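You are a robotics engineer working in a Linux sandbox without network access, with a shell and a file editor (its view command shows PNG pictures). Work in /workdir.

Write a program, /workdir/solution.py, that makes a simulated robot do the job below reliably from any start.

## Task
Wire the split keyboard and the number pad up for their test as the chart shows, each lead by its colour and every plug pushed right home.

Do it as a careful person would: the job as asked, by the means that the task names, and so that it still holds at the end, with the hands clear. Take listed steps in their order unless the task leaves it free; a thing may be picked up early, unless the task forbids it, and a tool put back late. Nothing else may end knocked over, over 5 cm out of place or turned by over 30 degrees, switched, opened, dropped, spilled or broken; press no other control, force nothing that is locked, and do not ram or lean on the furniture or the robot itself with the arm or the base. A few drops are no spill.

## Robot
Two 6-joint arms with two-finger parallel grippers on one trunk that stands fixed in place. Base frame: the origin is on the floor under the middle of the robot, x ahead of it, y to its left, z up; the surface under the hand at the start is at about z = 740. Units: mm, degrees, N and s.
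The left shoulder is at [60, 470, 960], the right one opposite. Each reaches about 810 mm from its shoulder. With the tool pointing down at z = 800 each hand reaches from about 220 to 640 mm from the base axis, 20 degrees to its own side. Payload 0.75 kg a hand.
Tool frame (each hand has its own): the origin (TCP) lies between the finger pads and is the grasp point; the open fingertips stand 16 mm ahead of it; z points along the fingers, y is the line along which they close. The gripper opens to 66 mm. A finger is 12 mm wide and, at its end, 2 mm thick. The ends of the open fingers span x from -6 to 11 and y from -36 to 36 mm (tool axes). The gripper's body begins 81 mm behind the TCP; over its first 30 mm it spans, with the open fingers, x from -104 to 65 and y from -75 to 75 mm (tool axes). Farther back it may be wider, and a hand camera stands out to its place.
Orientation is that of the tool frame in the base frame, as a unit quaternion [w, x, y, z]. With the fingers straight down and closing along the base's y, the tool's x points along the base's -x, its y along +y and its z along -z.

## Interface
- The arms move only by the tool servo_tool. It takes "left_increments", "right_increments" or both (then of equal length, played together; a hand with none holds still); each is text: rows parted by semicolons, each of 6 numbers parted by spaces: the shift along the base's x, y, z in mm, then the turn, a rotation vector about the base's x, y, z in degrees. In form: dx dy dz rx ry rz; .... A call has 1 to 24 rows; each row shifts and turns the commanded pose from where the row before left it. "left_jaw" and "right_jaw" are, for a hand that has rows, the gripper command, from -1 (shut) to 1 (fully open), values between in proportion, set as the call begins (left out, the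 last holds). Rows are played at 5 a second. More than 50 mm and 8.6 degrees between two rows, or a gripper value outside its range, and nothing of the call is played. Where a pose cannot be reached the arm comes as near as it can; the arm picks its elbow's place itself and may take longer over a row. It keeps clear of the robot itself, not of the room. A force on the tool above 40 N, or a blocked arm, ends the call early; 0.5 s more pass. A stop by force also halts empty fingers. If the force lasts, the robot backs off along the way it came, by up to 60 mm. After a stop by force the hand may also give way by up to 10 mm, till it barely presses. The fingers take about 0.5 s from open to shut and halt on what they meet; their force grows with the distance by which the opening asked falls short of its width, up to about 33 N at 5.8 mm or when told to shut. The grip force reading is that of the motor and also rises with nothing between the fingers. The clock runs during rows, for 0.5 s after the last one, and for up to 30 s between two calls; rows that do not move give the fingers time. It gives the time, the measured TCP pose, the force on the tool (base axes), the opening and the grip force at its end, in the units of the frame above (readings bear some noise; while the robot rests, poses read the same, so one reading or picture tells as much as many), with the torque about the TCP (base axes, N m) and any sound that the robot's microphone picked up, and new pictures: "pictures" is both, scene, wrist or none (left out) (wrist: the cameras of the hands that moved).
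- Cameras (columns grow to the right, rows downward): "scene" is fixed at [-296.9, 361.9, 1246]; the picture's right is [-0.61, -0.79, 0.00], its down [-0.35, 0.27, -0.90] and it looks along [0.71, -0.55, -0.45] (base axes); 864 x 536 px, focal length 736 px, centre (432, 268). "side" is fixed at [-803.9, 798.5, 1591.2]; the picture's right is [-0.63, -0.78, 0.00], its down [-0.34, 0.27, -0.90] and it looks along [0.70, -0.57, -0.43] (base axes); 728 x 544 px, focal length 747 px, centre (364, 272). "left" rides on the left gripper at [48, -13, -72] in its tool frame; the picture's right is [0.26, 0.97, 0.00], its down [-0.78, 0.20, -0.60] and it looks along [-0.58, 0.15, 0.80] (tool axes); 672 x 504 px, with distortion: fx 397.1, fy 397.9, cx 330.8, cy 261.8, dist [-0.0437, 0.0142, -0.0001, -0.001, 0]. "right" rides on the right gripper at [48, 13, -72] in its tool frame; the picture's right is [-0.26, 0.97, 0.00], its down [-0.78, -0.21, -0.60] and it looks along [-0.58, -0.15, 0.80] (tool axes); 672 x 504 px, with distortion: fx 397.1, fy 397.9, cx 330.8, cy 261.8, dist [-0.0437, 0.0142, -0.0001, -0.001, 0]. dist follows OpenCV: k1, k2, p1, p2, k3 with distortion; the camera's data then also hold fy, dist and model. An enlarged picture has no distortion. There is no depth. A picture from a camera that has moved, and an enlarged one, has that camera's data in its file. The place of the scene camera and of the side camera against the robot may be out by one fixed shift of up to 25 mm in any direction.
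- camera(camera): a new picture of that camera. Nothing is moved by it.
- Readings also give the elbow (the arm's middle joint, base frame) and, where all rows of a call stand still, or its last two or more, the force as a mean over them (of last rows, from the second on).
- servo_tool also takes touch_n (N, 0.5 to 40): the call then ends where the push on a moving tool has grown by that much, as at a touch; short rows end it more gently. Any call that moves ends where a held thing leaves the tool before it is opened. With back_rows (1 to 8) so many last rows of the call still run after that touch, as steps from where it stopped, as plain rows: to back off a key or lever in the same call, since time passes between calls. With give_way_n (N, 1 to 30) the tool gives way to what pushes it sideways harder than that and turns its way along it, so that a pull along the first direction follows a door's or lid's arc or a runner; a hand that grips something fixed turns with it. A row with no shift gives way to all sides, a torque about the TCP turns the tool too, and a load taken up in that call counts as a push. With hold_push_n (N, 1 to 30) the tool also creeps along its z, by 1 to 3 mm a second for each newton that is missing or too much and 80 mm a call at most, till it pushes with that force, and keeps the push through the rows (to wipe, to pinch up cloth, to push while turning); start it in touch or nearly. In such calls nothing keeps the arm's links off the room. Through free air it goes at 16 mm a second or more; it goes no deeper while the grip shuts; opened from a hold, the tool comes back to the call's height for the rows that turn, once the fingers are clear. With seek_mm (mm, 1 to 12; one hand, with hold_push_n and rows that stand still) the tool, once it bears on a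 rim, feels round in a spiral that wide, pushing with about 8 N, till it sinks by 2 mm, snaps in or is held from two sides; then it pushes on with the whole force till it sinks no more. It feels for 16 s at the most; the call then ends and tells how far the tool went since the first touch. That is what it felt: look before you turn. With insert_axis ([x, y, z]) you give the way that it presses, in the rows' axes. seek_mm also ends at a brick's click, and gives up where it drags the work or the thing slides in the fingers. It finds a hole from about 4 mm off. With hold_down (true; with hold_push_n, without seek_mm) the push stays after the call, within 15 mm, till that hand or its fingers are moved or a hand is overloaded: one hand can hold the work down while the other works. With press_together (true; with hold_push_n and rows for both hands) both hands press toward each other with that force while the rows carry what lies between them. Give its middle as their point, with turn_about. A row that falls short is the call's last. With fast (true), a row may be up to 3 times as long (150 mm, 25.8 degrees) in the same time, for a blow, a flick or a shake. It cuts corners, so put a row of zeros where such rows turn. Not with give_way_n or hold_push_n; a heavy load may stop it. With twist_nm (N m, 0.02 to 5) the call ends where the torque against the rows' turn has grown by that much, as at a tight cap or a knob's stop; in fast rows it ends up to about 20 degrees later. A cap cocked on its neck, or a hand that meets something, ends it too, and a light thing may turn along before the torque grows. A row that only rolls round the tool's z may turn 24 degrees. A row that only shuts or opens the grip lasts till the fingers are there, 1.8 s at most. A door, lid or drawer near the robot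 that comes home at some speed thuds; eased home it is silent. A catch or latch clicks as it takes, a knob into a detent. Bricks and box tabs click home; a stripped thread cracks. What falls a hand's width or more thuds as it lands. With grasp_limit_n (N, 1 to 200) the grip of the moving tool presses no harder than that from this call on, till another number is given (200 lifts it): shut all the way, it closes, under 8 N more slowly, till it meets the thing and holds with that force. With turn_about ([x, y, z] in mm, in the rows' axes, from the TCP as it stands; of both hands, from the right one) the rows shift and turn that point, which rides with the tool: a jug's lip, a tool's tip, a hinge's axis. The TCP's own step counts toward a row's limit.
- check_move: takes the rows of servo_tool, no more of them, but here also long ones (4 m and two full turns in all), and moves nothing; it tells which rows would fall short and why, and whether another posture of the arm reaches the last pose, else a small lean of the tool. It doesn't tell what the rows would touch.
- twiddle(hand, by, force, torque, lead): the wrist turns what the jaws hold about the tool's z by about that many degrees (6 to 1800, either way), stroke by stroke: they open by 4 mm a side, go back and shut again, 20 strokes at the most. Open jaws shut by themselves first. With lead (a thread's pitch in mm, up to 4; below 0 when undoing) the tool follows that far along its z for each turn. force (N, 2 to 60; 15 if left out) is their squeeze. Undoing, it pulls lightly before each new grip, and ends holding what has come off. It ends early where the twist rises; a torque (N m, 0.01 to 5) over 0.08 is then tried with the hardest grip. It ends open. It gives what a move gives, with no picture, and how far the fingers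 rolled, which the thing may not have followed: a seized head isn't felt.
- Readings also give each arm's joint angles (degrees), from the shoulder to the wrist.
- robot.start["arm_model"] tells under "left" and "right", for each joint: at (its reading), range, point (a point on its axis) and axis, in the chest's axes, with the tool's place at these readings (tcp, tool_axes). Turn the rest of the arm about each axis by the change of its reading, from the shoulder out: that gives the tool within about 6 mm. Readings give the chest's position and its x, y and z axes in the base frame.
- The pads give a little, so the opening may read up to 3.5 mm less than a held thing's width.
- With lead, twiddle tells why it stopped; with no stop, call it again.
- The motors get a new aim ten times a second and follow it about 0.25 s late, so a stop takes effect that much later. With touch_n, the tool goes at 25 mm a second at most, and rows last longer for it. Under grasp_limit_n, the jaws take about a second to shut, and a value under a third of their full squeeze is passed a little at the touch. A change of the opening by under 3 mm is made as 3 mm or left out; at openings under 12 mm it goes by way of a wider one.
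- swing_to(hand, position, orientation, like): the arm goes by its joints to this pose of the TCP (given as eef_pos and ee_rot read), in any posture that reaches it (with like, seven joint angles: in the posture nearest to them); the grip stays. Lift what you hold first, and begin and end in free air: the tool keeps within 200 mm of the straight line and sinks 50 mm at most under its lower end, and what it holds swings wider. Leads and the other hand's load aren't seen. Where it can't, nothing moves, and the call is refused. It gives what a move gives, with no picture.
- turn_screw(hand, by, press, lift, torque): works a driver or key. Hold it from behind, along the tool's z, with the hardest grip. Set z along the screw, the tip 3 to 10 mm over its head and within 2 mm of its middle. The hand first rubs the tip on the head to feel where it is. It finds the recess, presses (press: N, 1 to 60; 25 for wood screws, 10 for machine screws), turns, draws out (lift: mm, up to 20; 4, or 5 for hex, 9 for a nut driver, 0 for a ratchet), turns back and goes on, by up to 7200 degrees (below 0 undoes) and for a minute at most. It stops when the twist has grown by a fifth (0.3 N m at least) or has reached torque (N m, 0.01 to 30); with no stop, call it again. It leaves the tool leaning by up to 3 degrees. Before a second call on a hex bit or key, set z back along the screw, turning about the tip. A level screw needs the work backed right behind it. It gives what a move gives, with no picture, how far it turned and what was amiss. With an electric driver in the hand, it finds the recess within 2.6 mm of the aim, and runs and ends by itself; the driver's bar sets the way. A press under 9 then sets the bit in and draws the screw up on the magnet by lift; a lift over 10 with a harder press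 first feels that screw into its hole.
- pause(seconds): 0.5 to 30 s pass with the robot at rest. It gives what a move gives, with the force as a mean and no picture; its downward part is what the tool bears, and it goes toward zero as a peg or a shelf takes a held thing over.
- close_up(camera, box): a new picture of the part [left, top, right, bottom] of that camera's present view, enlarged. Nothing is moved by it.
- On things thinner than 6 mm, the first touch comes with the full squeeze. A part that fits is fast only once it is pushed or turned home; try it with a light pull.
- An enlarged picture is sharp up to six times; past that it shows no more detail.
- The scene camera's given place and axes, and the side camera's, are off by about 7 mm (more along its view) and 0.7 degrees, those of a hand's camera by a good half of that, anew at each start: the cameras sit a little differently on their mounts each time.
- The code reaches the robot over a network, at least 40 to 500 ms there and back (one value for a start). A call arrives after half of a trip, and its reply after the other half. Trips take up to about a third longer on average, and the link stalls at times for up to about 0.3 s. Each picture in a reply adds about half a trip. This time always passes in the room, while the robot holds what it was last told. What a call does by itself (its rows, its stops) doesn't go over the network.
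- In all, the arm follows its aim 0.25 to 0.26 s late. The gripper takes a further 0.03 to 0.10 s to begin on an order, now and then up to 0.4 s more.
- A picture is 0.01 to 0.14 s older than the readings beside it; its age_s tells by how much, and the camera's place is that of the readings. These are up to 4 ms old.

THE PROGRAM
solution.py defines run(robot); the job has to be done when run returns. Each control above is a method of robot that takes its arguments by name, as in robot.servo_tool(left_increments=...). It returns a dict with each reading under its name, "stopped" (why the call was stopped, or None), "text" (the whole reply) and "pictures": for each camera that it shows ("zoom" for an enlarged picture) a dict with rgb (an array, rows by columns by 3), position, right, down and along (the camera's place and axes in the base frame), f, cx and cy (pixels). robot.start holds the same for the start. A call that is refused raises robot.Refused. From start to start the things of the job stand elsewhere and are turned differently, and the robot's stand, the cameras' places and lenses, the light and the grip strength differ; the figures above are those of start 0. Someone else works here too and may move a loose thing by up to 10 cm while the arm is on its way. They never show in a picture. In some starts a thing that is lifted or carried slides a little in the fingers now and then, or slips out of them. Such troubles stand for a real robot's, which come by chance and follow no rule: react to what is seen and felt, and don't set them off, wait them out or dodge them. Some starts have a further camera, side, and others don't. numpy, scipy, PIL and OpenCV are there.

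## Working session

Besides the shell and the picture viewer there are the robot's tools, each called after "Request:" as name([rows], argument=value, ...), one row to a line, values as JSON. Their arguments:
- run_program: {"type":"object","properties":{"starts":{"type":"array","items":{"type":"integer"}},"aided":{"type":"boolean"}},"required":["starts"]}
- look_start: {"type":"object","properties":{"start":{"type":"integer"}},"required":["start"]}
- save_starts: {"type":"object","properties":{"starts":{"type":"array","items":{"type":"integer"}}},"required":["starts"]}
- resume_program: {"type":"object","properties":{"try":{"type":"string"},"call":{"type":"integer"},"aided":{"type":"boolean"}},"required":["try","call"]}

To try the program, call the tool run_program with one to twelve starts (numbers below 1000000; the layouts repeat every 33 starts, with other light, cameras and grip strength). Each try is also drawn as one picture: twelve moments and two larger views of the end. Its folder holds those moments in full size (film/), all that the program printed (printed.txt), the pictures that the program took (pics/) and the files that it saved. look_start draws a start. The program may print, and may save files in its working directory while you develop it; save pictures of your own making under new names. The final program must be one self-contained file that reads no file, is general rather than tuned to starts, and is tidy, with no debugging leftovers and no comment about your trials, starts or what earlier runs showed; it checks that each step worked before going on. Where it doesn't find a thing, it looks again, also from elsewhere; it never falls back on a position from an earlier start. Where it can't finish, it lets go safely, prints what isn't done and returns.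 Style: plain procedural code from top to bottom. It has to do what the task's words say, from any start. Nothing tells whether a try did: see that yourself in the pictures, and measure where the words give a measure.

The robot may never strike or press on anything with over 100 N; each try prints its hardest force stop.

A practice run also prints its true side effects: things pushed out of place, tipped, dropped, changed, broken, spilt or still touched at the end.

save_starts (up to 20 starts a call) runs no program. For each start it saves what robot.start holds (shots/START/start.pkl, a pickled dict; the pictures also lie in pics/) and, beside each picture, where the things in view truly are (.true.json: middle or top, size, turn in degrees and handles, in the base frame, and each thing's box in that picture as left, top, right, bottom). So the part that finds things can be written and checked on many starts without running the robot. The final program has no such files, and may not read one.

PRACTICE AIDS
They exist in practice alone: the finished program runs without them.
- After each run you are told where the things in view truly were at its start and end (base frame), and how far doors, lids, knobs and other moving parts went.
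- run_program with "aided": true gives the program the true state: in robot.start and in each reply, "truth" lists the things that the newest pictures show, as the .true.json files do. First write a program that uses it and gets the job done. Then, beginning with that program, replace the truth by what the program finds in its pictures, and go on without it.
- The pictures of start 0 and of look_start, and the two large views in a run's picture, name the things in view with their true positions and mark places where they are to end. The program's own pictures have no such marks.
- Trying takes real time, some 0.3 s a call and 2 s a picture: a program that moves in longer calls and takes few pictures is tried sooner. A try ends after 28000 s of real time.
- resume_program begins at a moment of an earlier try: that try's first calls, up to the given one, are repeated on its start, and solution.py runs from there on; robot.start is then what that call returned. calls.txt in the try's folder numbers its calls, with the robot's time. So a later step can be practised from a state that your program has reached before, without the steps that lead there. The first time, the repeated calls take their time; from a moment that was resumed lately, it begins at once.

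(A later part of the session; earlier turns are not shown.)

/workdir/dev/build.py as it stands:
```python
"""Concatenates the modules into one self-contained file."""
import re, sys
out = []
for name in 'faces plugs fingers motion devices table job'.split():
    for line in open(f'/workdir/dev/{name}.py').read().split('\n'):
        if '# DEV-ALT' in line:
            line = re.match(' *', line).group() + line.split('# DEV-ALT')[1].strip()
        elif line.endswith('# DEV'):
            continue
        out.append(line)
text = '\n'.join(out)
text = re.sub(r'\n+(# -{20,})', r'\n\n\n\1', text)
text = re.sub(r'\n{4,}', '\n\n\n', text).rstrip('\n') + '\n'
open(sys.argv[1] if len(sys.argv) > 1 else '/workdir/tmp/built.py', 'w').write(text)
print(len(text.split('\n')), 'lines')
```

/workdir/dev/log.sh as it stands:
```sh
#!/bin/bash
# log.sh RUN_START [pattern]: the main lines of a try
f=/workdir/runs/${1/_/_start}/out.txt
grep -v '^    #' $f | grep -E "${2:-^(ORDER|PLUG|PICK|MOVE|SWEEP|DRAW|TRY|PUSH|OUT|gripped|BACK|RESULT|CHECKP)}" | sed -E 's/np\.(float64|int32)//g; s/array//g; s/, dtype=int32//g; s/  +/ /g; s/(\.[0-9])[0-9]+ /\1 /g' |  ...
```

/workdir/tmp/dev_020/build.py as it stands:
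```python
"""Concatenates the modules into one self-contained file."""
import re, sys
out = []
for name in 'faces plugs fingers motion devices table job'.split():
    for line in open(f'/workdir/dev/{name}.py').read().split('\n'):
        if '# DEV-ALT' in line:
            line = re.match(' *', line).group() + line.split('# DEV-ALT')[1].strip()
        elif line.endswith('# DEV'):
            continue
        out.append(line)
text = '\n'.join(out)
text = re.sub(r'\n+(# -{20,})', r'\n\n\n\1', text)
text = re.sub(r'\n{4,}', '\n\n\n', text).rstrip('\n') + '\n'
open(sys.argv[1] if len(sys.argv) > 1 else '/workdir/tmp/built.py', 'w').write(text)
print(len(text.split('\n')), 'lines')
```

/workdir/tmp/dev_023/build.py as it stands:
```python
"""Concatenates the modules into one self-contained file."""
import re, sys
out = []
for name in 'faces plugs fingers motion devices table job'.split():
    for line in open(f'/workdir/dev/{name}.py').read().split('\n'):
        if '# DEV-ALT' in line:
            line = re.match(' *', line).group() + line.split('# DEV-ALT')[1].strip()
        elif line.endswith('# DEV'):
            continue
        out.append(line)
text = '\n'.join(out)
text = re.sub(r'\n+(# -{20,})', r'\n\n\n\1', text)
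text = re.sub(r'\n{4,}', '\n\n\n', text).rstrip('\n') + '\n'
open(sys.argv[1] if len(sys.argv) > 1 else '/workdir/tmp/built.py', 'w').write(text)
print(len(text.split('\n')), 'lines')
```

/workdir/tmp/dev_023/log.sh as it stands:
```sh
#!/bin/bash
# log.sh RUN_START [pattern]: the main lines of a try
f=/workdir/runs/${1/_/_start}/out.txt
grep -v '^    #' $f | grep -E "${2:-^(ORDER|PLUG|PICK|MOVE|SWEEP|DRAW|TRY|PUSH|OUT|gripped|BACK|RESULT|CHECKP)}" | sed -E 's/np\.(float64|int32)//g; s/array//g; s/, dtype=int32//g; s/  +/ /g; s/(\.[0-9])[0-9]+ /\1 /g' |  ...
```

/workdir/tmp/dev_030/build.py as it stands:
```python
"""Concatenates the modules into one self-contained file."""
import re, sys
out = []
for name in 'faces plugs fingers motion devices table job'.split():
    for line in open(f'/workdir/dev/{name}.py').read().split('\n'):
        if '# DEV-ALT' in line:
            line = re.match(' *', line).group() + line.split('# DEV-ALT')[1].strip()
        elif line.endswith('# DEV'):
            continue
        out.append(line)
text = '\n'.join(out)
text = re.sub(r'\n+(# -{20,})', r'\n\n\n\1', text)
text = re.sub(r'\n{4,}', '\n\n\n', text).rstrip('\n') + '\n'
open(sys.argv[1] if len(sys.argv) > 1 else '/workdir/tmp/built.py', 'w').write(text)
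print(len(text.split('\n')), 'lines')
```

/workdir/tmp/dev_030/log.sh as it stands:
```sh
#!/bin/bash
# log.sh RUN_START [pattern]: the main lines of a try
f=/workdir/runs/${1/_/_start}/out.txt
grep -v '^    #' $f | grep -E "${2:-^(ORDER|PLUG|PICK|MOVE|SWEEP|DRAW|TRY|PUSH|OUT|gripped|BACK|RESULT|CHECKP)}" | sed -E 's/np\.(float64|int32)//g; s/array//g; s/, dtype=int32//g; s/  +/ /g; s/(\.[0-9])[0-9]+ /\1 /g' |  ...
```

```bash
cd /workdir; dev/log.sh 039_187 '^(CHECKP|PLUG|PICK|MOVE|SWEEP|gripped|TRY|BACK|DRAW|ORDER|offsets r)' 170 | awk '/CHECKPOINT/{c++} c==3||c==4' | tail -30; grep "^offsets right" runs/039_start187/out.txt | tail -1; python dev/view.py 039_187:282,283,285,295 2 700
```

```text
CHECKPOINT 206 white tester
PLUG white large jack [ 390.0 -113.2 747.74] 82.7 roll 3.4 tester room 73.9 T[396.0, -113.0, 747.0]/-8.0/90 [353.0, -444.0, 747.0]/173.0/90
PICK right {17.0, 20.0, 0.0, 0.0, 14.8, 27.8, 0.0, 0.0}
gripped 13.7 True [-13.5 1.0 15. -0.3 21.8 0.25]
DRAW [ 387.7 -115.7 823.53] [379.4 -83.4 824.33] -75.85
TRY large jack tester right 20 home True [31.1 0.8 0.24]
CHECKPOINT 254 white microphone
PLUG white large jack [ 344.9 -382.5 748.46] -102.7 roll 5.0 microphone room 123.2 T[466.0, -254.0, 780.0]/-90.0/90 [341.0, -401.0, 748.0]/-13.0/90
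MOVE to [ 379.9 -408.0 748.4 0. 0. -45. ] 0
PICK right {39.0, 5.0, 0.0, 0.0, 5.5, 18.5, 0.0, 0.0}
PLUG white large jack [ 344.3 -382.6 748.78] -103.2 roll -3.2 microphone room 123.8 T[466.0, -254.0, 780.0]/-90.0/90 [341.0, -401.0, 748.0]/-13.0/90
MOVE to [ 379.9 -408.0 748.7 0. 0. -45. ] 0
PICK right {39.0, 5.0, 0.0, 0.0, 5.5, 18.5, 0.0, 0.0}
PLUG white large jack [ 344.7 -382.5 748.22] -103.8 roll -4.0 microphone room 123.4 T[466.0, -254.0, 780.0]/-90.0/90 [341.0, -401.0, 748.0]/-13.0/90
MOVE to [ 325. -412.1 748.2 0. 0. -90. ] 0
PICK right {24.0, 5.0, 0.0, 0.0, 14.8, 27.8, 0.0, 0.0}
PLUG white large jack [ 344.3 -382.6 748.46] -103.3 roll -2.7 microphone room 123.8 T[466.0, -254.0, 780.0]/-90.0/90 [341.0, -401.0, 748.0]/-13.0/90
MOVE to [ 379.9 -408.0 748.4 0. 0. -45. ] 0
PICK right {9.0, 5.0, 0.0, 0.0, 14.8, 27.8, 0.0, 16.0}
PLUG white large jack [ 344.4 -382.6 748.22] -103.6 roll -3.6 microphone room 123.7 T[466.0, -254.0, 780.0]/-90.0/90 [341.0, -401.0, 748.0]/-13.0/90
SWEEP right (0, -15, 0) 1 behind 34 room 119.1 length 25
PLUG white large jack [ 357.7 -384.2 748.22] -96.0 roll 4.2 microphone room 110.3 T[466.0, -254.0, 780.0]/-90.0/90 [355.0, -404.0, 748.0]/174.0/90
MOVE to [ 394.9 -408.0 748.2 0. 0. -45. ] 0
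PICK right {17.0, 5.0, 0.0, 0.0, 14.8, 27.8, 0.0, 0.0}
gripped 13.7 True [-12.7 -0.6 12.3 -2.5 5.3 -0.12]
PLUG white large jack [ 385.3 -398.8 750.28] -49.5 roll -1.9 microphone room 82.7 T[466.0, -254.0, 780.0]/-90.0/90 [390.0, -416.0, 748.0]/157.0/81
PICK right {17.0, 20.0, 0.0, 0.0, 14.8, 27.8, 0.0, 0.0}
gripped 13.7 True [-12.9 -1.8 12.1 -0.8 20.7 -0.29]
TRY large jack microphone right 20 home True [34.0 0.8 1.22]
offsets right [-0.19  0.03  0.06  4.76 -0.86  1.33]
```

View /workdir/tmp/m.png

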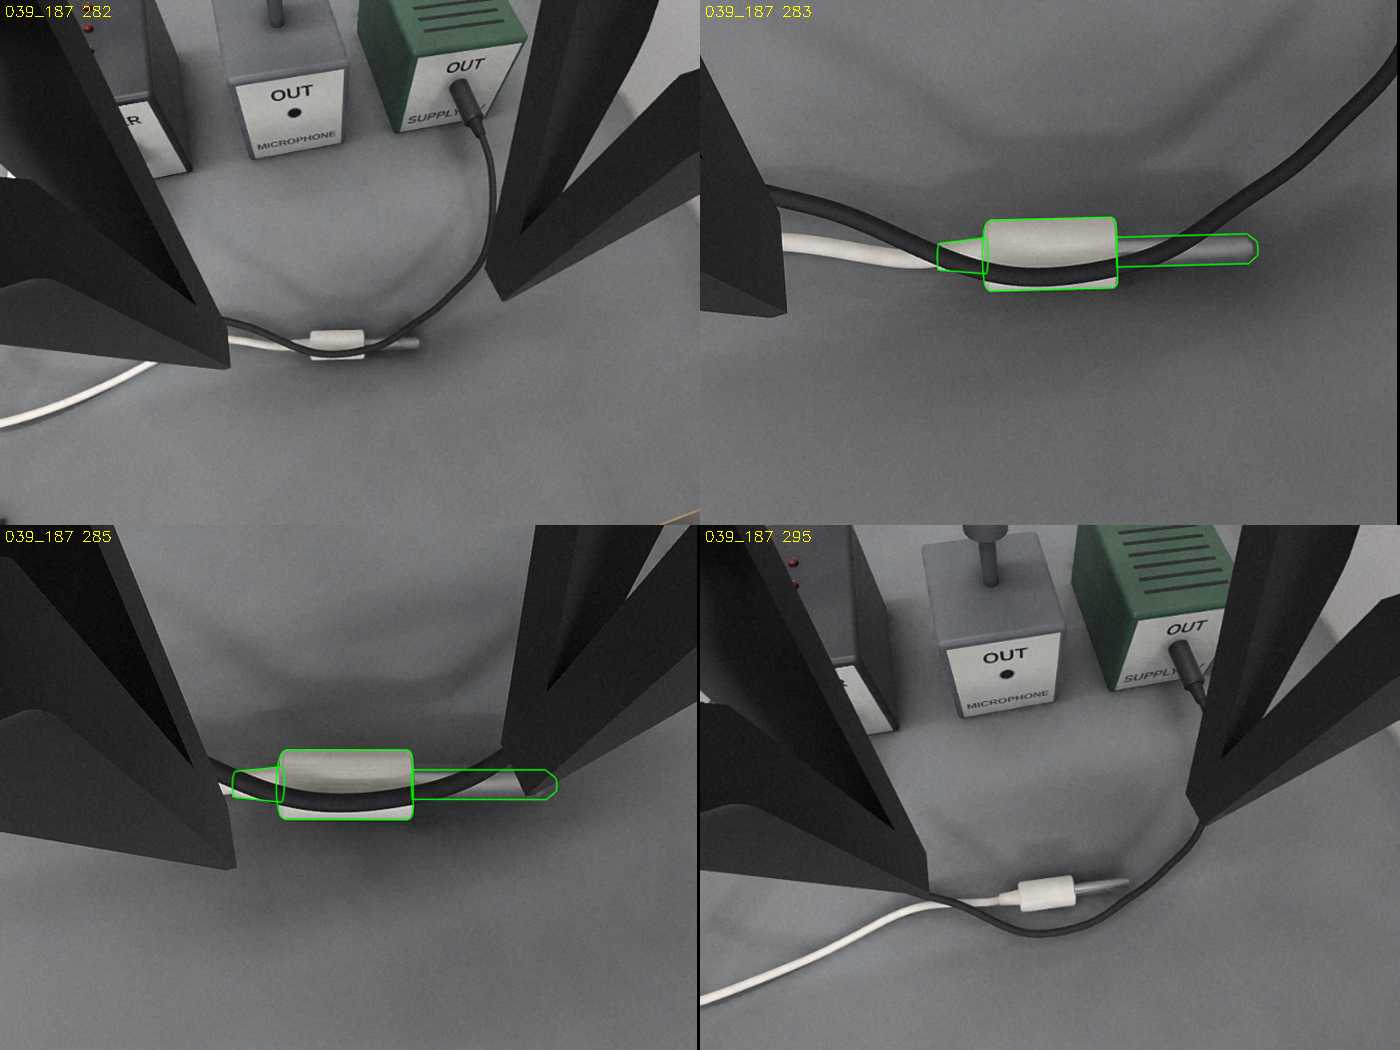

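```bash
cd /workdir; ls dev; wc -l dev/*.py; cat solution.py; ls runs | tail -3; df -h . | tail -1
```

```text
__pycache__
a1.py
a2.py
a3.py
a4.py
b1.py
b2.py
b3.py
b4.py
b5.py
b6.py
build.py
c1.py
c2.py
d1.py
d10.py
d11.py
d12.py
d13.py
d14.py
d15.py
d16.py
d17.py
d18.py
d19.py
d2.py
d20.py
d21.py
d22.py
d3.py
d4.py
d5.py
d6.py
d7.py
d8.py
d9.py
devices.py
edit.py
experiment.py
faces.py
fingers.py
gaps.py
hist.py
hooks.py
job.py
kin.py
lib.py
log.sh
m0.py
m1.py
motion.py
mv.py
picks.py
plugs.py
r1.py
r10.py
r11.py
r2.py
r3.py
r4.py
r5.py
r6.py
r7.py
r8.py
r9.py
show.py
slack.py
summ.sh
t1.py
t10.py
t11.py
t12.py
t13.py
t14.py
t2.py
t3.py
t4.py
t5.py
t6.py
t7.py
t8.py
t9.py
table.py
view.py
    12 dev/a1.py
     8 dev/a2.py
    44 dev/a3.py
    12 dev/a4.py
    16 dev/b1.py
     9 dev/b2.py
    34 dev/b3.py
    29 dev/b4.py
     9 dev/b5.py
    21 dev/b6.py
    15 dev/build.py
    14 dev/c1.py
    16 dev/c2.py
    32 dev/d1.py
    35 dev/d10.py
    30 dev/d11.py
    17 dev/d12.py
    26 dev/d13.py
    27 dev/d14.py
    27 dev/d15.py
    12 dev/d16.py
    30 dev/d17.py
     7 dev/d18.py
    17 dev/d19.py
    24 dev/d2.py
    15 dev/d20.py
     9 dev/d21.py
    14 dev/d22.py
    37 dev/d3.py
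    40 dev/d4.py
    15 dev/d5.py
    19 dev/d6.py
    21 dev/d7.py
    11 dev/d8.py
    21 dev/d9.py
   182 dev/devices.py
    12 dev/edit.py
    30 dev/experiment.py
   286 dev/faces.py
    39 dev/fingers.py
    11 dev/gaps.py
    11 dev/hist.py
    71 dev/hooks.py
   322 dev/job.py
    35 dev/kin.py
    57 dev/lib.py
    38 dev/m0.py
    23 dev/m1.py
   250 dev/motion.py
    13 dev/mv.py
    13 dev/picks.py
   205 dev/plugs.py
    21 dev/r1.py
    25 dev/r10.py
    22 dev/r11.py
    17 dev/r2.py
    14 dev/r3.py
    17 dev/r4.py
    16 dev/r5.py
    40 dev/r6.py
    25 dev/r7.py
    20 dev/r8.py
    11 dev/r9.py
    12 dev/show.py
    25 dev/slack.py
    23 dev/t1.py
    15 dev/t10.py
    51 dev/t11.py
    11 dev/t12.py
    14 dev/t13.py
    22 dev/t14.py
    23 dev/t2.py
    20 dev/t3.py
    22 dev/t4.py
    23 dev/t5.py
    20 dev/t6.py
    29 dev/t7.py
    34 dev/t8.py
    23 dev/t9.py
   454 dev/table.py
    41 dev/view.py
  3413 total
import sys; sys.path.insert(0,'/workdir/dev'); from job import *
039_start187
039_start188
039_start192
/dev/vda        252G   32G   50G  40% /
```

```bash
cd /workdir; python dev/build.py /workdir/tmp/cur.py; sed -n 1,560p tmp/cur.py
```

```text
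1686 lines
"""Wires the split keyboard and the number pad up for their test, as the chart shows.

All seeing is done with the hands' cameras. Lengths are in millimetres; a pose is a 4 x 4 matrix in the base frame.
"""
import itertools

import cv2
import numpy as np
from numpy.linalg import inv as inverse, norm
from PIL import Image, ImageDraw, ImageFont
from scipy.spatial.transform import Rotation


# ---------------------------------------------------------------- geometry and pictures


def turn(vector):
    return Rotation.from_rotvec(vector).as_matrix()


def turn_vector(matrix):
    return Rotation.from_matrix(matrix).as_rotvec()


def frame(axes=np.eye(3), origin=(0, 0, 0)):
    pose = np.eye(4)
    pose[:3, :3], pose[:3, 3] = axes, origin
    return pose


def nudge(step):
    """A small change of pose, from a shift and a rotation vector."""
    return frame(turn(step[3:]), step[:3])


def gap(start, end):
    """The step of the nudge that takes one frame to the other."""
    change = inverse(start) @ end
    return np.r_[change[:3, 3], turn_vector(change[:3, :3])]


def place(pose, points):
    return np.asarray(points, float) @ pose[:3, :3].T + pose[:3, 3]


def moved(pose, shift):
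    return frame(pose[:3, :3], pose[:3, 3] + shift)


def heading(pose):
    """The turn of a hand or a plug about the vertical, in degrees."""
    return np.degrees(np.arctan2(-pose[0, 1], pose[1, 1]))


def solve(misses, step, doubt, rounds=4):
    """Robust least squares: misses gives rows of errors in units of their noise; step is expected within doubt of zero."""
    for _ in range(rounds):
        now = misses(step)
        slope = np.stack([(misses(step + 1e-3 * unit) - now).ravel() * 1e3 for unit in np.diag(doubt)], 1)
        change = np.zeros(len(step))
        for width in (8, 4, 2):
            left = now + (slope @ change).reshape(now.shape)
            weighted = slope.T * np.repeat(1 / (1 + (left ** 2).sum(1) / width ** 2), now.shape[1])
            change = -np.linalg.solve(weighted @ slope + np.eye(len(step)), weighted @ now.ravel() + step / doubt)
        step = step + change * doubt
    return step


def make_view(picture):
    """A picture with its camera's data; 'clear' is 1 where nothing on the hand hides the view."""
    rgb = picture['rgb'].astype(np.float32)
    axes = np.array([picture['right'], picture['down'], picture['along']]).T
    return {'rgb': rgb, 'soft': cv2.GaussianBlur(rgb, (0, 0), 1.0), 'grey': rgb.mean(axis=2),
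            'clear': np.ones(rgb.shape[:2], np.float32),
            'pose': frame(Rotation.from_matrix(axes).as_matrix(), picture['position']),
            'focal': np.array([picture['f'], picture.get('fy', picture['f'])]),
            'centre': np.array([picture['cx'], picture['cy']]),
            'dist': np.array(picture.get('dist', np.zeros(5)), float)}


def pixels(view, points):
    local = place(inverse(view['pose']), points)
    flat = np.clip(local[..., :2] / np.maximum(local[..., 2:], 1.0), -2, 2)
    x, y = flat[..., 0], flat[..., 1]
    k1, k2, p1, p2, k3 = view['dist']
    r2 = x * x + y * y
    radial = 1 + r2 * (k1 + r2 * (k2 + r2 * k3))
    bent = np.stack([x * radial + 2 * p1 * x * y + p2 * (r2 + 2 * x * x),
                     y * radial + p1 * (r2 + 2 * y * y) + 2 * p2 * x * y], -1)
    return bent * view['focal'] + view['centre']


def sample(image, spots):
    return cv2.remap(image, spots.astype(np.float32), None, cv2.INTER_LINEAR)


def hiding(view, solids, margin):
    """The view, less what these convex solids hide; the margin is in millimetres at the fingertips."""
    hidden = np.zeros(view['clear'].shape, np.uint8)
    for corners in solids:
        cv2.fillConvexPoly(hidden, cv2.convexHull(np.int32(np.round(pixels(view, corners)))), 1)
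    size = 2 * int(margin * view['focal'][0] / 95) + 1
    return {**view, 'clear': view['clear'] * (cv2.dilate(hidden, np.ones((size, size))) == 0)}


def straight_edges(view, far):
    """The long straight edges over the table up to x = far: the normals of their planes through the camera, and their lengths."""
    grey = np.uint8(np.clip(view['grey'] * 120 / np.median(view['grey']), 0, 255))
    ends = cv2.createLineSegmentDetector().detect(grey)[0].reshape(-1, 2, 2)
    flat = cv2.undistortPoints(((ends - view['centre']) / view['focal']).reshape(-1, 1, 2), np.eye(3), view['dist'])
    rays = np.dstack([flat.reshape(-1, 2, 2), np.ones((len(ends), 2))]) @ view['pose'][:3, :3].T
    eye, middles, lengths = view['pose'][:3, 3], rays.mean(1), norm(ends[:, 0] - ends[:, 1], axis=1)
    keep = (lengths > 25) & (middles[:, 0] * (eye[2] - 800) < middles[:, 2] * (eye[0] - far))
    keep &= sample(cv2.erode(view['clear'], np.ones((7, 7))), ends.mean(1)[:, None])[:, 0] > 0.99
    normals = np.cross(rays[keep, 0], rays[keep, 1])
    return normals / norm(normals, axis=1)[:, None], lengths[keep]


# ---------------------------------------------------------------- the faces of the devices
# A face's frame: origin in its middle, level with the sockets; x into the device, z up.
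# Sockets: kind and place across. Words: place across and down, width, height. Screws and plate: half their width.

MOUTHS = {'small jack': (4.7, 4.7), 'large jack': (7.6, 7.6), 'power': (6.7, 6.7),
          'narrow usb': (9.6, 3.7), 'wide usb': (13.2, 5.7)}
FACES = {
    'right half': {'sockets': {'LINK': ('small jack', 35)}, 'screws': 55,
                   'words': [('LINK', 20.05, -0.22, 13.8, 4.5)]},
    'left half': {'sockets': {'LINK': ('small jack', -35), 'USB': ('narrow usb', 35)}, 'screws': 55,
                  'words': [('LINK', -19.7, -0.22, 13.8, 4.5), ('USB', 20.1, -0.22, 13.6, 4.6)]},
    'number pad': {'sockets': {'USB': ('narrow usb', 10)}, 'screws': 41,
                   'words': [('USB', -5.15, -0.22, 13.6, 4.6)]},
    'tester': {'sockets': {'PAD': ('wide usb', -72), 'KEYS': ('wide usb', -24),
                           'MIC': ('large jack', 24), 'POWER': ('power', 72)}, 'plate': 96,
               'words': [('PAD', -71.8, -15.3, 21.4, 7.6), ('KEYS', -23.9, -15.3, 28.7, 7.8),
                         ('MIC', 23.9, -15.3, 19.1, 7.8), ('POWER', 71.9, -15.2, 32.2, 6.2),
                         ('KEY', -50.4, 25, 23.9, 8.3), ('MATRIX', -12, 25, 44.9, 8.3), ('TESTER', 38.5, 25, 48, 8.3)]},
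    'microphone': {'sockets': {'OUT': ('large jack', 0)}, 'plate': 28.05,
                   'words': [('OUT', 0.05, -15.3, 23, 7.8), ('MICROPHONE', -0.2, 25.05, 49.9, 5.4)]},
    'supply': {'sockets': {'OUT': ('power', 0)}, 'plate': 31,
               'words': [('OUT', 0.05, -15.3, 23, 7.8), ('SUPPLY', -8, 25.2, 37.5, 6.8)]},
}
FINE = 6.0  # pixels a millimetre, in pictures of a face


def on_face(across, down, depth=0.0):
    return np.array([depth, -across, -down], float)


def face_marks(device):
    """What there is to know a face by: for each mark its name, its centre, its look and how exactly it can be placed."""
    face, marks = FACES[device], []

    def add(name, centre, ink, error):
        look = -cv2.GaussianBlur(ink.astype(np.float32), (0, 0), 0.25 * FINE)
        marks.append({'name': name, 'centre': centre, 'look': look, 'error': error})

    def canvas(width, height):
        return np.meshgrid(*[np.arange(-int(size * FINE / 2), int(size * FINE / 2) + 1) / FINE for size in (width, height)])

    def soft(inside):
        return np.clip(inside * FINE + 0.5, 0, 1)

    def oval(width, height, margin):
        u, v = canvas(width + 2 * margin, height + 2 * margin)
        return soft((1 - np.hypot(2 * u / width, 2 * v / height)) * height / 2)

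    for text, across, down, width, height in face['words']:
        sheet = Image.new('L', (90 * len(text), 130))
        ImageDraw.Draw(sheet).text((10, 10), text, 255, ImageFont.load_default(80), stroke_width=2)
        size = (int(width * FINE / 2) * 2 + 1, int(height * FINE / 2) * 2 + 1)
        ink = np.array(sheet.crop(sheet.getbbox()).resize(size, Image.BOX)) / 255
        add('word', on_face(across, down), np.pad(ink, int(1.5 * FINE)), 0.2)
    for kind, across in face['sockets'].values():
        width, height = MOUTHS[kind]
        u, v = canvas(width + 4, height + 4)
        slot = soft(width / 2 - abs(u)) * soft(height / 2 - abs(v))
        add('mouth', on_face(across, 0), slot if 'usb' in kind else oval(width, height, 2), 0.06)
    if 'screws' in face:
        for side in (-1, 1):
            add('screw', on_face(side * face['screws'], -11.65, 5), oval(4.5, 3.5, 1.3), 0.15)
    else:
        u, v = canvas(8, 8)
        for side, (level, end) in itertools.product((-1, 1), ((-24.1, -1), (33.65, 1))):
            add('corner', on_face(side * (face['plate'] - 2), level), 1 - soft(2 - side * u) * soft(2 - end * v), 0.1)
    return marks


def flatten(view, layer, face, centre, half_size, density=FINE):
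    """A layer of the view as it falls on a plane parallel to the face, around a centre."""
    u, v = np.meshgrid(*[np.arange(-half, half + 1) / density for half in half_size])
    return sample(view[layer], pixels(view, place(face, centre + np.stack([0 * u, -u, -v], -1))))


def half_size_of(mark):
    return np.array(mark['look'].shape[::-1]) // 2


def view_of(views, face, mark):
    """The first of the views that shows the mark, or None."""
    return next((view for view in views
                 if flatten(view, 'clear', face, mark['centre'], half_size_of(mark) // 3, FINE / 3).mean() > 0.9), None)


def likeness(view, face, mark, reach, density=FINE):
    """How like the mark the picture is, for each shift within reach."""
    half = np.ceil(half_size_of(mark) * density / FINE).astype(int)
    look = cv2.resize(mark['look'], tuple(2 * half + 1), interpolation=cv2.INTER_AREA)
    seen = flatten(view, 'grey', face, mark['centre'], half + np.round(np.array(reach) * density).astype(int), density)
    contrast = cv2.matchTemplate(seen, look - look.mean(), cv2.TM_CCORR) / (look.std() * look.size)
    return cv2.matchTemplate(seen, look, cv2.TM_CCOEFF_NORMED) * np.clip(contrast / 3, 0, 1)


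def peak(score):
    """Where a map of scores is highest, counted from its middle, and how high."""
    row, column = np.unravel_index(np.argmax(score), score.shape)
    at = np.array([column, row], float)
    for axis, line in enumerate((score[row], score[:, column])):
        i = int(at[axis])
        if 0 < i < len(line) - 1:
            at[axis] += 0.5 * (line[i - 1] - line[i + 1]) / (line[i - 1] - 2 * line[i] + line[i + 1] - 1e-9)
    return at - np.array(score.shape[::-1]) // 2, score[row, column]


def vote(view, face, marks, reach, density=1.5):
    """The face, slid in its plane to where most of its marks are seen, and how strongly they agree."""
    slack = np.ones((3, 3))
    total = sum(cv2.dilate(np.clip(likeness(view, face, mark, reach, density) - 0.3, 0, 1) ** 2, slack) * mark['look'].size ** 0.25
                for mark in marks)
    shift, score = peak(cv2.blur(total, slack.shape))
    return face @ frame(origin=on_face(*shift / density)), score


def fit_face(views, face, marks, reaches, least, doubt, prior=None):
    """The face's pose from its marks, in views from one place; also the marks that agree, with their scores, and how many are in view."""
    prior = face if prior is None else prior
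    eye = views[0]['pose'][:3, 3]
    for reach in reaches:
        shown = [(mark, view) for mark in marks if (view := view_of(views, face, mark))]
        found = [(mark, *peak(likeness(view, face, mark, (reach, reach)))) for mark, view in shown]
        found = [(mark, shift / FINE, score) for mark, shift, score in found if score > least]
        if not found:
            return face, [], len(shown)
        centres = np.array([mark['centre'] for mark, _, _ in found])
        errors = np.array([[mark['error'] * max(1, reach)] for mark, _, _ in found])
        seen = place(face, [mark['centre'] + on_face(*shift) for mark, shift, _ in found])

        def misses(step):
            back = inverse(prior @ nudge(step))
            start, rays = place(back, eye), (seen - eye) @ back[:3, :3].T
            return (centres - start - rays * (centres[:, :1] - start[0]) / rays[:, :1])[:, 1:]

        step = solve(lambda step: misses(step) / errors, gap(prior, face), doubt)
        face = prior @ nudge(step)
    return face, [(mark, score) for (mark, _, score), miss in zip(found, misses(step)) if norm(miss) < 0.7], len(shown)


def seek_face(view, marks, guess, spread):
    """Searches for a face within a spread (depth, across, down) of a guess. Gives its pose and a quality from 0 to 1."""
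    ray = guess[:3, 3] - view['pose'][:3, 3]
    steps = int(np.ceil(spread[0] / ray[0] / 0.07))
    tried = [vote(view, moved(guess, ray * (np.exp(0.07 * step) - 1)) @ frame(turn([roll, 0, 0])), marks, spread[1:])
             for step in range(-steps, steps + 1) for roll in np.radians([-6, -3, 0, 3, 6])]
    fits = []
    for face, _ in sorted(tried, key=lambda trial: -trial[1])[:4]:
        face, found, shown = fit_face([view], face, marks, (3, 2, 5, 1), 0.55, np.r_[20, 20, 20, np.radians([1, 1, 4])], frame(origin=face[:3, 3]))
        fits.append((face, sum(score for _, score in found) / max(shown, 3.5, 0.5 * len(marks))))
    return max(fits, key=lambda fit: fit[1])


def face_patches(views, face, marks):
    """The marks as small pieces of the picture of a face, to know it again by when the fingers hide most of it."""
    patches = []
    for mark in marks:
        wide, high = half_size_of(mark)
        pieces = max(1, round(wide / (3.5 * FINE))) if mark['name'] == 'word' else 1
        for piece in range(pieces):
            patch = {**mark, 'centre': mark['centre'] + on_face((2 * piece + 1 - pieces) * wide / pieces / FINE, 0),
                     'look': mark['look'][:, :2 * (wide // pieces) + 1]}
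            view = view_of(views, face, patch)
            seen = flatten(view, 'grey', face, patch['centre'], half_size_of(patch)) if view else np.zeros(1)
            if seen.std() > 2 and seen.min() > 0:
                patches.append({**patch, 'look': seen, 'error': min(mark['error'], 0.1)})
            elif pieces == 1:
                patches.append({**mark, 'error': 0.2})
    return patches


# ---------------------------------------------------------------- the plugs
# A plug's frame: origin in its shoulder, where the pin leaves the body; x toward the tip, z up.

TABLE = 740.0
BODY, BOOT = 28.0, 10.0  # the lengths of a plug's body and of the boot behind it
MIDDLE = np.array([-BODY / 2, 0, 0])
CORD = 4.5  # the thickness of a lead
ON_EDGE = ' on edge'  # a flat plug that stands on its narrow side counts as a kind of its own
BODIES = {'small jack': (10.87, 10.87), 'large jack': (14.83, 14.83), 'power': (11.86, 11.86),  # width, height
          'narrow usb': (15, 8.9), 'narrow usb on edge': (8.9, 15), 'wide usb': (16, 9.9), 'wide usb on edge': (9.9, 16)}
PINS = {'small jack': (14, 3.4, 3.4), 'large jack': (30, 6.25, 6.25), 'power': (9.5, 5.5, 5.5),  # length, width, height
        'narrow usb': (6.5, 8.3, 2.6), 'narrow usb on edge': (6.5, 2.6, 8.3), 'wide usb': (9, 12, 4.6), 'wide usb on edge': (9, 4.6, 12)}
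< truncated lines 301-309 >
...ange(0, 360, 15) + 7.5)
    circle = np.stack([np.cos(angles), np.sin(angles)], 1)

    def ring(x, width, height, radius):
        return np.c_[np.full(len(angles), x), np.sign(circle) * [width / 2 - radius, height / 2 - radius] + radius * circle]

    flat = 'usb' in kind
    bevel = 1.4 if flat else 1.1
    body = [ring(x, width - 2 * less, height - 2 * less, (bevel if flat else width / 2) - less)
            for depth, less in ((0, bevel), (0.3 * bevel, 0.3 * bevel), (bevel, 0)) for x in (-depth, depth - BODY)]
    boot = [ring(x, 2 * radius, 2 * radius, radius) for x, radius in ((-BODY, 3.8), (-BODY - BOOT, 2.8))]
    pin = [ring(x, broad - 2 * less, thick - 2 * less, 0.1 if flat else broad / 2 - less)
           for x, less in ((0, 0), (length - 2, 0), (length, 0.7 if flat else 0.25 * broad))]
    return [np.vstack(part) for part in (body, boot, pin)]


def outline(view, pose, parts, spacing):
    """Points on the visible outline of a plug, their outward directions in the picture, and which lie on the pin."""
    shown = [pixels(view, place(pose, part)).astype(np.float32) for part in parts]
    hulls = [cv2.convexHull(spots, returnPoints=False)[:, 0] for spots in shown]
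    rims = [spots[hull] for spots, hull in zip(shown, hulls)]
    from_ahead = place(inverse(pose), view['pose'][:3, 3])[0] > 0
    rows = []
    for index, (part, hull, rim) in enumerate(zip(parts, hulls, rims)):
        covers = rims[:1] if index else rims[1:2 + from_ahead]
        ring = np.vstack([rim, rim[:1]])
        run = np.r_[0, np.cumsum(norm(np.diff(ring, axis=0), axis=1))]
        for at in np.arange(spacing / 2, run[-1], spacing):
            k = np.searchsorted(run, at) - 1
            share = (at - run[k]) / (run[k + 1] - run[k])
            out = (ring[k + 1] - ring[k])[::-1] * [1, -1] / (run[k + 1] - run[k])
            probe = tuple(map(float, ring[k] + share * (ring[k + 1] - ring[k]) + 2 * out))
            point = part[hull[k]] * (1 - share) + part[hull[(k + 1) % len(hull)]] * share
            if point[0] > 0.5 - BODY - BOOT and all(cv2.pointPolygonTest(cover, probe, False) < 0 for cover in covers):
                rows.append(np.r_[point, out, index])
    rows = np.reshape(rows, (-1, 6))
    return rows[:, :3], rows[:, 3:5], rows[:, 5] == 2


def find_edges(view, colour, spots, outs, on_pin, reach):
    """For each point of an outline: where the nearest sharp edge lies, how sharp it is (0 to 1), and whether it is in view."""
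    steps = np.arange(-int(reach) - 2, int(reach) + 3)
    sides = np.stack([-outs[:, 1], outs[:, 0]], 1)
    grid = spots[:, None] + steps[None, :, None] * outs[:, None]
    rgb = np.mean([cv2.remap(view['soft'], (grid + k * sides[:, None]).astype(np.float32), None, cv2.INTER_LINEAR,
                             borderMode=cv2.BORDER_REPLICATE) for k in (-3, -1.5, 0, 1.5, 3)], 0)
    level, own = rgb.mean(2), rgb @ TINTS[colour]
    fall = np.where(on_pin[:, None], abs(level[:, :-2] - level[:, 2:]), own[:, :-2] - own[:, 2:]) / (level.mean(1, keepdims=True) + 15)
    crests = np.clip(fall[:, 1:-1], 0, None) * (fall[:, 1:-1] >= fall[:, :-2]) * (fall[:, 1:-1] > fall[:, 2:])
    best = np.argmax(np.sqrt(crests) * np.exp(-0.5 * (steps[2:-2] / reach) ** 2), 1)
    rows = np.arange(len(spots))
    before, at, after = (fall[rows, best + k] for k in range(3))
    offset = steps[2:-2][best] + np.clip(0.5 * (before - after) / (before - 2 * at + after - 1e-9), -1, 1)
    shown = sample(view['clear'], spots[:, None] + np.array([-3, 3])[:, None] * outs[:, None]).min(1) > 0.99
    return spots + outs * offset[:, None], shown * crests[rows, best] ** 2 / (crests[rows, best] ** 2 + 0.06 ** 2), shown


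def fit_plug(view, kind, colour, guess, doubt):
    """The pose of a plug from its outline, and the share of that outline that the picture bears out."""
    parts, middle, step = plug_parts(kind), frame(origin=MIDDLE), np.zeros(6)

    def posed(step):
        return guess @ middle @ nudge(step) @ inverse(middle)

    def offsets(step):
        return ((pixels(view, place(posed(step), points)) - edges) * outs).sum(1) / scale

    for reach in (3, 2, 1.5, 1, 0.6, 0.4):
        scale = view['focal'][0] / norm(posed(step)[:3, 3] - view['pose'][:3, 3])
        points, outs, on_pin = outline(view, posed(step), parts, 1.2 * scale)
        if len(points) < 8:
            return guess, 0.0
        edges, sharp, shown = find_edges(view, colour, pixels(view, place(posed(step), points)), outs, on_pin, max(2, reach * scale))
        weight = sharp * np.where(on_pin, 0.6 if 'usb' in kind else 0.3, 1) / (reach / 4)
        step = solve(lambda step: (offsets(step) * weight)[:, None], step, doubt, 2)
    return posed(step), (sharp * np.exp(-0.5 * (offsets(step) / max(0.25, 0.9 / scale)) ** 2)).sum() / max(shown.sum(), 0.3 * len(shown))


def table_map(view, plane, low, high, density=1):
    """The view as it falls on a part of a frame's x-y plane (rows along x), and where it is clear."""
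    x, y = np.meshgrid(*[np.arange(start, end, 1 / density) for start, end in zip(low, high)], indexing='ij')
    spots = pixels(view, place(plane, np.stack([x, y, 0 * x], -1)))
    return sample(view['rgb'], spots), cv2.erode(np.float32(sample(view['clear'], spots) > 0.99), np.ones((3, 3)))


def colour_share(rgb, clear, colour):
    """From 0 to 1: whether a pixel of a map of the table may have a lead's colour."""
    light = rgb.mean(2)
    if colour not in ('white', 'black'):
        return clear * np.clip((rgb @ TINTS[colour] / (light + 8) - (0.5 if colour == 'red' else 0.3)) / 0.2, 0, 1)
    plain = clear * np.clip((0.45 - np.ptp(rgb, axis=2) / (light + 15)) / 0.1, 0, 1)
    sign = 1 if colour == 'white' else -1
    even = cv2.morphologyEx(clear * sign * np.log((cv2.blur(light, (3, 3)) + 8) / (np.median(light) + 8)), cv2.MORPH_CLOSE, np.ones((7, 7)))
    return plain * np.clip((cv2.morphologyEx(even, cv2.MORPH_TOPHAT, np.ones((35, 35))) - 0.08) / 0.15, 0, 1)


def spot_plugs(view, kind, colour, low, high):
    """Where plugs of a colour seem to lie in a part of the table: (score, pose), the best first."""
    width, height = BODIES[kind]
    level, eye = TABLE + height / 2, view['pose'][:3, 3]
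    rgb, clear = table_map(view, frame(origin=(0, 0, level)), low, high)
    own = np.float32(colour_share(rgb, clear, colour))
    seeds = 2 * np.argwhere(cv2.blur(own, (5, 5))[::2, ::2] > 0.6)
    if not len(seeds):
        return []
    rgb = cv2.GaussianBlur(rgb, (0, 0), 0.7)
    light = rgb.mean(2)
    rise = np.stack(np.gradient(rgb @ TINTS[colour]), -1) * (clear / (light + 10))[..., None]
    rise -= cv2.GaussianBlur(np.clip(rise, -0.05, 0.05), (0, 0), 3)  # shadows have soft edges
    rise = cv2.GaussianBlur(np.float32(rise / np.hypot(norm(rise, axis=2, keepdims=True), 0.05)), (0, 0), 0.8)
    layers, nearby = np.dstack([rise, own, 1 - clear]), cv2.dilate(cv2.blur(own, (3, 3)), np.ones((15, 15)))
    # Edges of the plug seen from above: place along it, half-width there, half-height there; ends have a half-width of zero.
    end = BODY / 2
    edges = [(x, width / 2, height / 2) for x in np.linspace(3 - end, end - 3, 5)]
    edges += [(-end - x, radius, radius) for x, radius in ((6, 3.2), (14, CORD / 2), (20, CORD / 2))]
    slopes, yaws = (seeds + low - eye[:2]) / (eye[2] - level), np.radians(np.arange(0, 360, 6))
    scores = np.zeros((len(seeds), len(yaws)))
    for k, yaw in enumerate(yaws):
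        along, across = turn([0, 0, yaw])[:2, :2].T

        def at(points, image=layers):
            return sample(image, (seeds[:, None] + points)[..., ::-1])

        def falling(points, out):
            seen = at(points)
            return np.clip(-seen[..., :2] @ out, 0, 1) + 0.25 * seen[..., 3]

        x, side, top = np.transpose(edges)
        slant = abs(slopes @ across)[:, None]
        reach = np.where((side != top) & ('usb' in kind), side + 0.8 * top * slant, np.hypot(side, top * slant))
        flanks = [falling(x[:, None] * along + sign * reach[..., None] * across, sign * across) for sign in (-1, 1)]
        reach = end + 0.3 * height * abs(slopes @ along)[:, None, None]
        corners = np.outer((-1, 1), across) * (width / 2 - 2)
        ends = [falling(sign * reach * along + corners, sign * along).mean(1) for sign in (-1, 1)]
        filled = at(np.outer((-9, -3, 3, 9), along))[..., 2:].sum(2).mean(1)
        cord = at(np.outer((-1, 1), along) * (end + 42), nearby) @ (1, -1)
        parts = [flank[:, :5].mean(1) for flank in flanks] + [np.mean(flanks, (0, 2), where=np.arange(8) > 4), np.mean(ends, 0)]
        scores[:, k] = np.prod(parts, 0) ** 0.25 * filled * (1 + 0.1 * cord)
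        if colour == 'black':  # only its bright pin tells it from a shadow or a gap
            lights = at(np.outer((end + 4, end + 4, end + 4, -6, 0, 6), along) + np.outer((0, -6, 6, 0, 0, 0), across), light) + 10
            scores[:, k] *= np.interp(lights[:, 0] / lights[:, 3:].mean(1), (1.1, 1.7), (0.6, 1))
            scores[:, k] *= np.interp(lights[:, 0] / lights[:, 1:3].max(1), (0.9, 1.2), (1, 1.2))
    best, found = scores.max(1), []
    for index in np.argsort(-best)[:np.sum(best > 0.3)]:
        if all(norm(seeds[index] - seeds[other]) > 16 for other in found):
            found.append(index)
    return [(best[k], frame(turn([0, 0, yaws[scores[k].argmax()]]), np.r_[seeds[k] + low, level]) @ frame(origin=-MIDDLE))
            for k in found]


def level_frame(pose):
    return frame(turn([0, 0, np.radians(heading(pose))]), pose[:3, 3])


def roll_of(pose):
    """The turn of a plug about its own axis, in degrees."""
    return np.degrees(np.arctan2(pose[2, 1], pose[2, 2]))


def clutter_around(plug, views):
    """The points, in a plug's level frame, where other things have sharp edges; the first view that shows a place counts."""
    parts = [place(plug['pose'], part) for part in plug_parts(plug['kind'])]
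    sharp, known = False, False
    for view in views:
        rgb, clear = table_map(hiding(view, parts, 0.4), level_frame(plug['pose']), (-160, -120), (60, 120), 2)
        steep = 2 * np.hypot(*np.gradient(np.log(cv2.GaussianBlur(rgb, (0, 0), 0.7) + 12), axis=(0, 1))).max(2)
        clear = cv2.erode(clear, np.ones((2, 2))) > 0
        sharp, known = np.where(known, sharp, clear & (steep > 0.2)), known | clear
    return np.argwhere(sharp) / 2 + (-160, -120)


def cover_on(view, kind, pose):
    """For each small spot of a plug's back that shows another colour, how far it lies behind the shoulder."""
    width, height = BODIES[kind]
    rgb, clear = table_map(view, pose @ frame(origin=(0, 0, 0.4 * height)), (2 - BODY, -0.35 * width), (-1.5, 0.35 * width), 2)
    shade = np.log(rgb + 25)
    shade -= np.median(shade[clear == clear.max()], 0)
    return BODY - 2 - np.nonzero(clear * ((np.ptp(shade, axis=2) > 0.52) | (abs(shade.mean(2)) > 0.75)))[0] / 2


def is_covered(cover, behind=0):
    """Whether another lead lies on a plug; with a grip this far behind its shoulder, so that the fingers would catch it."""
    return np.sum(cover > behind - 8) > 60


# ---------------------------------------------------------------- the fingers, in the tool frame

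TOE, HEEL = np.array([-2.1, 0, 15.7]), np.array([7.6, 0, 16])  # the corners of a fingertip, far from the camera and near it
PINCH = np.array([2.75, 0, 11.5])  # where the axis of a held plug passes between the fingertips
FINGER = np.array([TOE, HEEL, (-2.1, 2.1, 15.7), (7.6, 2.1, 16), (-9, 1.9, -4), (11.9, 10.2, -4), (-9, 10, -4),
                   (-19.5, 4.8, -34), (-19.5, 23, -34), (16, 3.4, -24), (16.2, 18.3, -24),
                   (-28, 7, -58), (-28, 36, -58), (20, 7, -50), (22, 36, -58)])  # y counts from its pad


def both_fingers(points, width):
    return [(points + (0, width / 2, 0)) * (1, side, 1) for side in (1, -1)]


def fit_mount(view, width):
    """The camera's true place on the hand, from the outline of the fingertips in a view given in the tool frame, and a quality."""
    near, far = both_fingers(FINGER[[[4, 0], [0, 1], [3, 5]]], width)
    lines = np.vstack([near, far[:, ::-1]])
    points = (lines[:, :1] + np.diff(lines, axis=1) * np.linspace(0.1, 0.9, 12)[:, None]).reshape(-1, 3)
    along = np.diff(pixels(view, lines), axis=1)[:, 0]
    outs = np.repeat(along[:, ::-1] * [1, -1] / norm(along, axis=1)[:, None], 12, 0)
    local = place(inverse(view['pose']), points)
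    shifts = np.mgrid[-11:11.1:0.8, -11:11.1:0.8, -18:18.1:2].reshape(3, -1).T
    spots = pixels(view, place(view['pose'], local + shifts[:, None]))
    light = np.log(view['soft'].mean(2) + 8)
    contrast = np.clip(sample(light, spots + 3 * outs) - sample(light, spots - 3 * outs), -0.2, 0.2).mean(1)
    step = np.r_[shifts[contrast.argmax()], 0, 0, 0]

    def seen(step):
        return pixels(view, place(view['pose'] @ nudge(step), local))

    def misses(step):
        return (((seen(step) - edges) * outs).sum(1) * sharp * 4 / reach)[:, None]

    for reach in (6, 4, 3):
        edges, sharp, _ = find_edges(view, 'black', seen(step), outs, np.zeros(len(outs), bool), reach)
        step = solve(misses, step, np.r_[4, 4, 6, np.radians([0.3] * 3)], 2)
    return view['pose'] @ inverse(nudge(step)), np.mean(sharp * (abs(misses(step)[:, 0]) < 1))


# ---------------------------------------------------------------- moving the arms

DOWN = np.diag([-1.0, 1.0, -1.0])
JOINTS = [0, 1, 3, 4, 5, 6]  # which of the seven angles that are read belong to joints that move
SLACK = np.radians([0.5, 1.3, 0.9, 0.45, 0.35, 0.35])  # how far a joint's aim can swing before friction lets it follow
STIFFNESS = np.array([80, 250, 225, 55, 110, 35]) * 1000.0  # N mm a radian
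WEIGHT = np.array([0, 0, 8.5])  # the joints sag as under this load on the tool
MISREAD = np.radians([0.7, 0.5, 0.7, 3, 2, 3])  # how far a joint may truly stand from its reading
DRIFT = np.r_[14, 14, 24, np.radians([3.5] * 3)]  # the most by which the aim that the robot holds may differ from the one counted
REACH = 603.0  # how far the wrist can go from the shoulder
LEANT_BACK = np.radians(-32)  # the shoulder's angle beyond which the upper arm comes too near to the stand
LEAST_BEND = np.radians(8)  # of the wrist, as it is read
OPEN = 66.0
GRIPPER = np.array(list(itertools.product((-104, 57), (-75, 75), (-81, -111))))  # the corners of its body, in the tool frame
CAMERA = np.array([(68, -30, -62), (68, 30, -62)])


def hand_pose(position, yaw=0.0, tilt=0.0, lean=0.0):
    """Fingers down, tilted forward, leant to the side and then turned about the vertical (degrees)."""
    yaw, tilt, lean = np.radians([yaw, tilt, lean])
    return frame(turn([0, 0, yaw]) @ turn([lean, 0, 0]) @ turn([0, -tilt, 0]) @ DOWN, position)


def read_pose(reply, side):
    return frame(Rotation.from_quat(np.roll(reply[side + '_ee_rot'], -1)).as_matrix(), reply[side + '_eef_pos'])


def make_arm(robot, side):
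    model, chest = robot.start['arm_model'][side], np.array(robot.start['chest position'])
```

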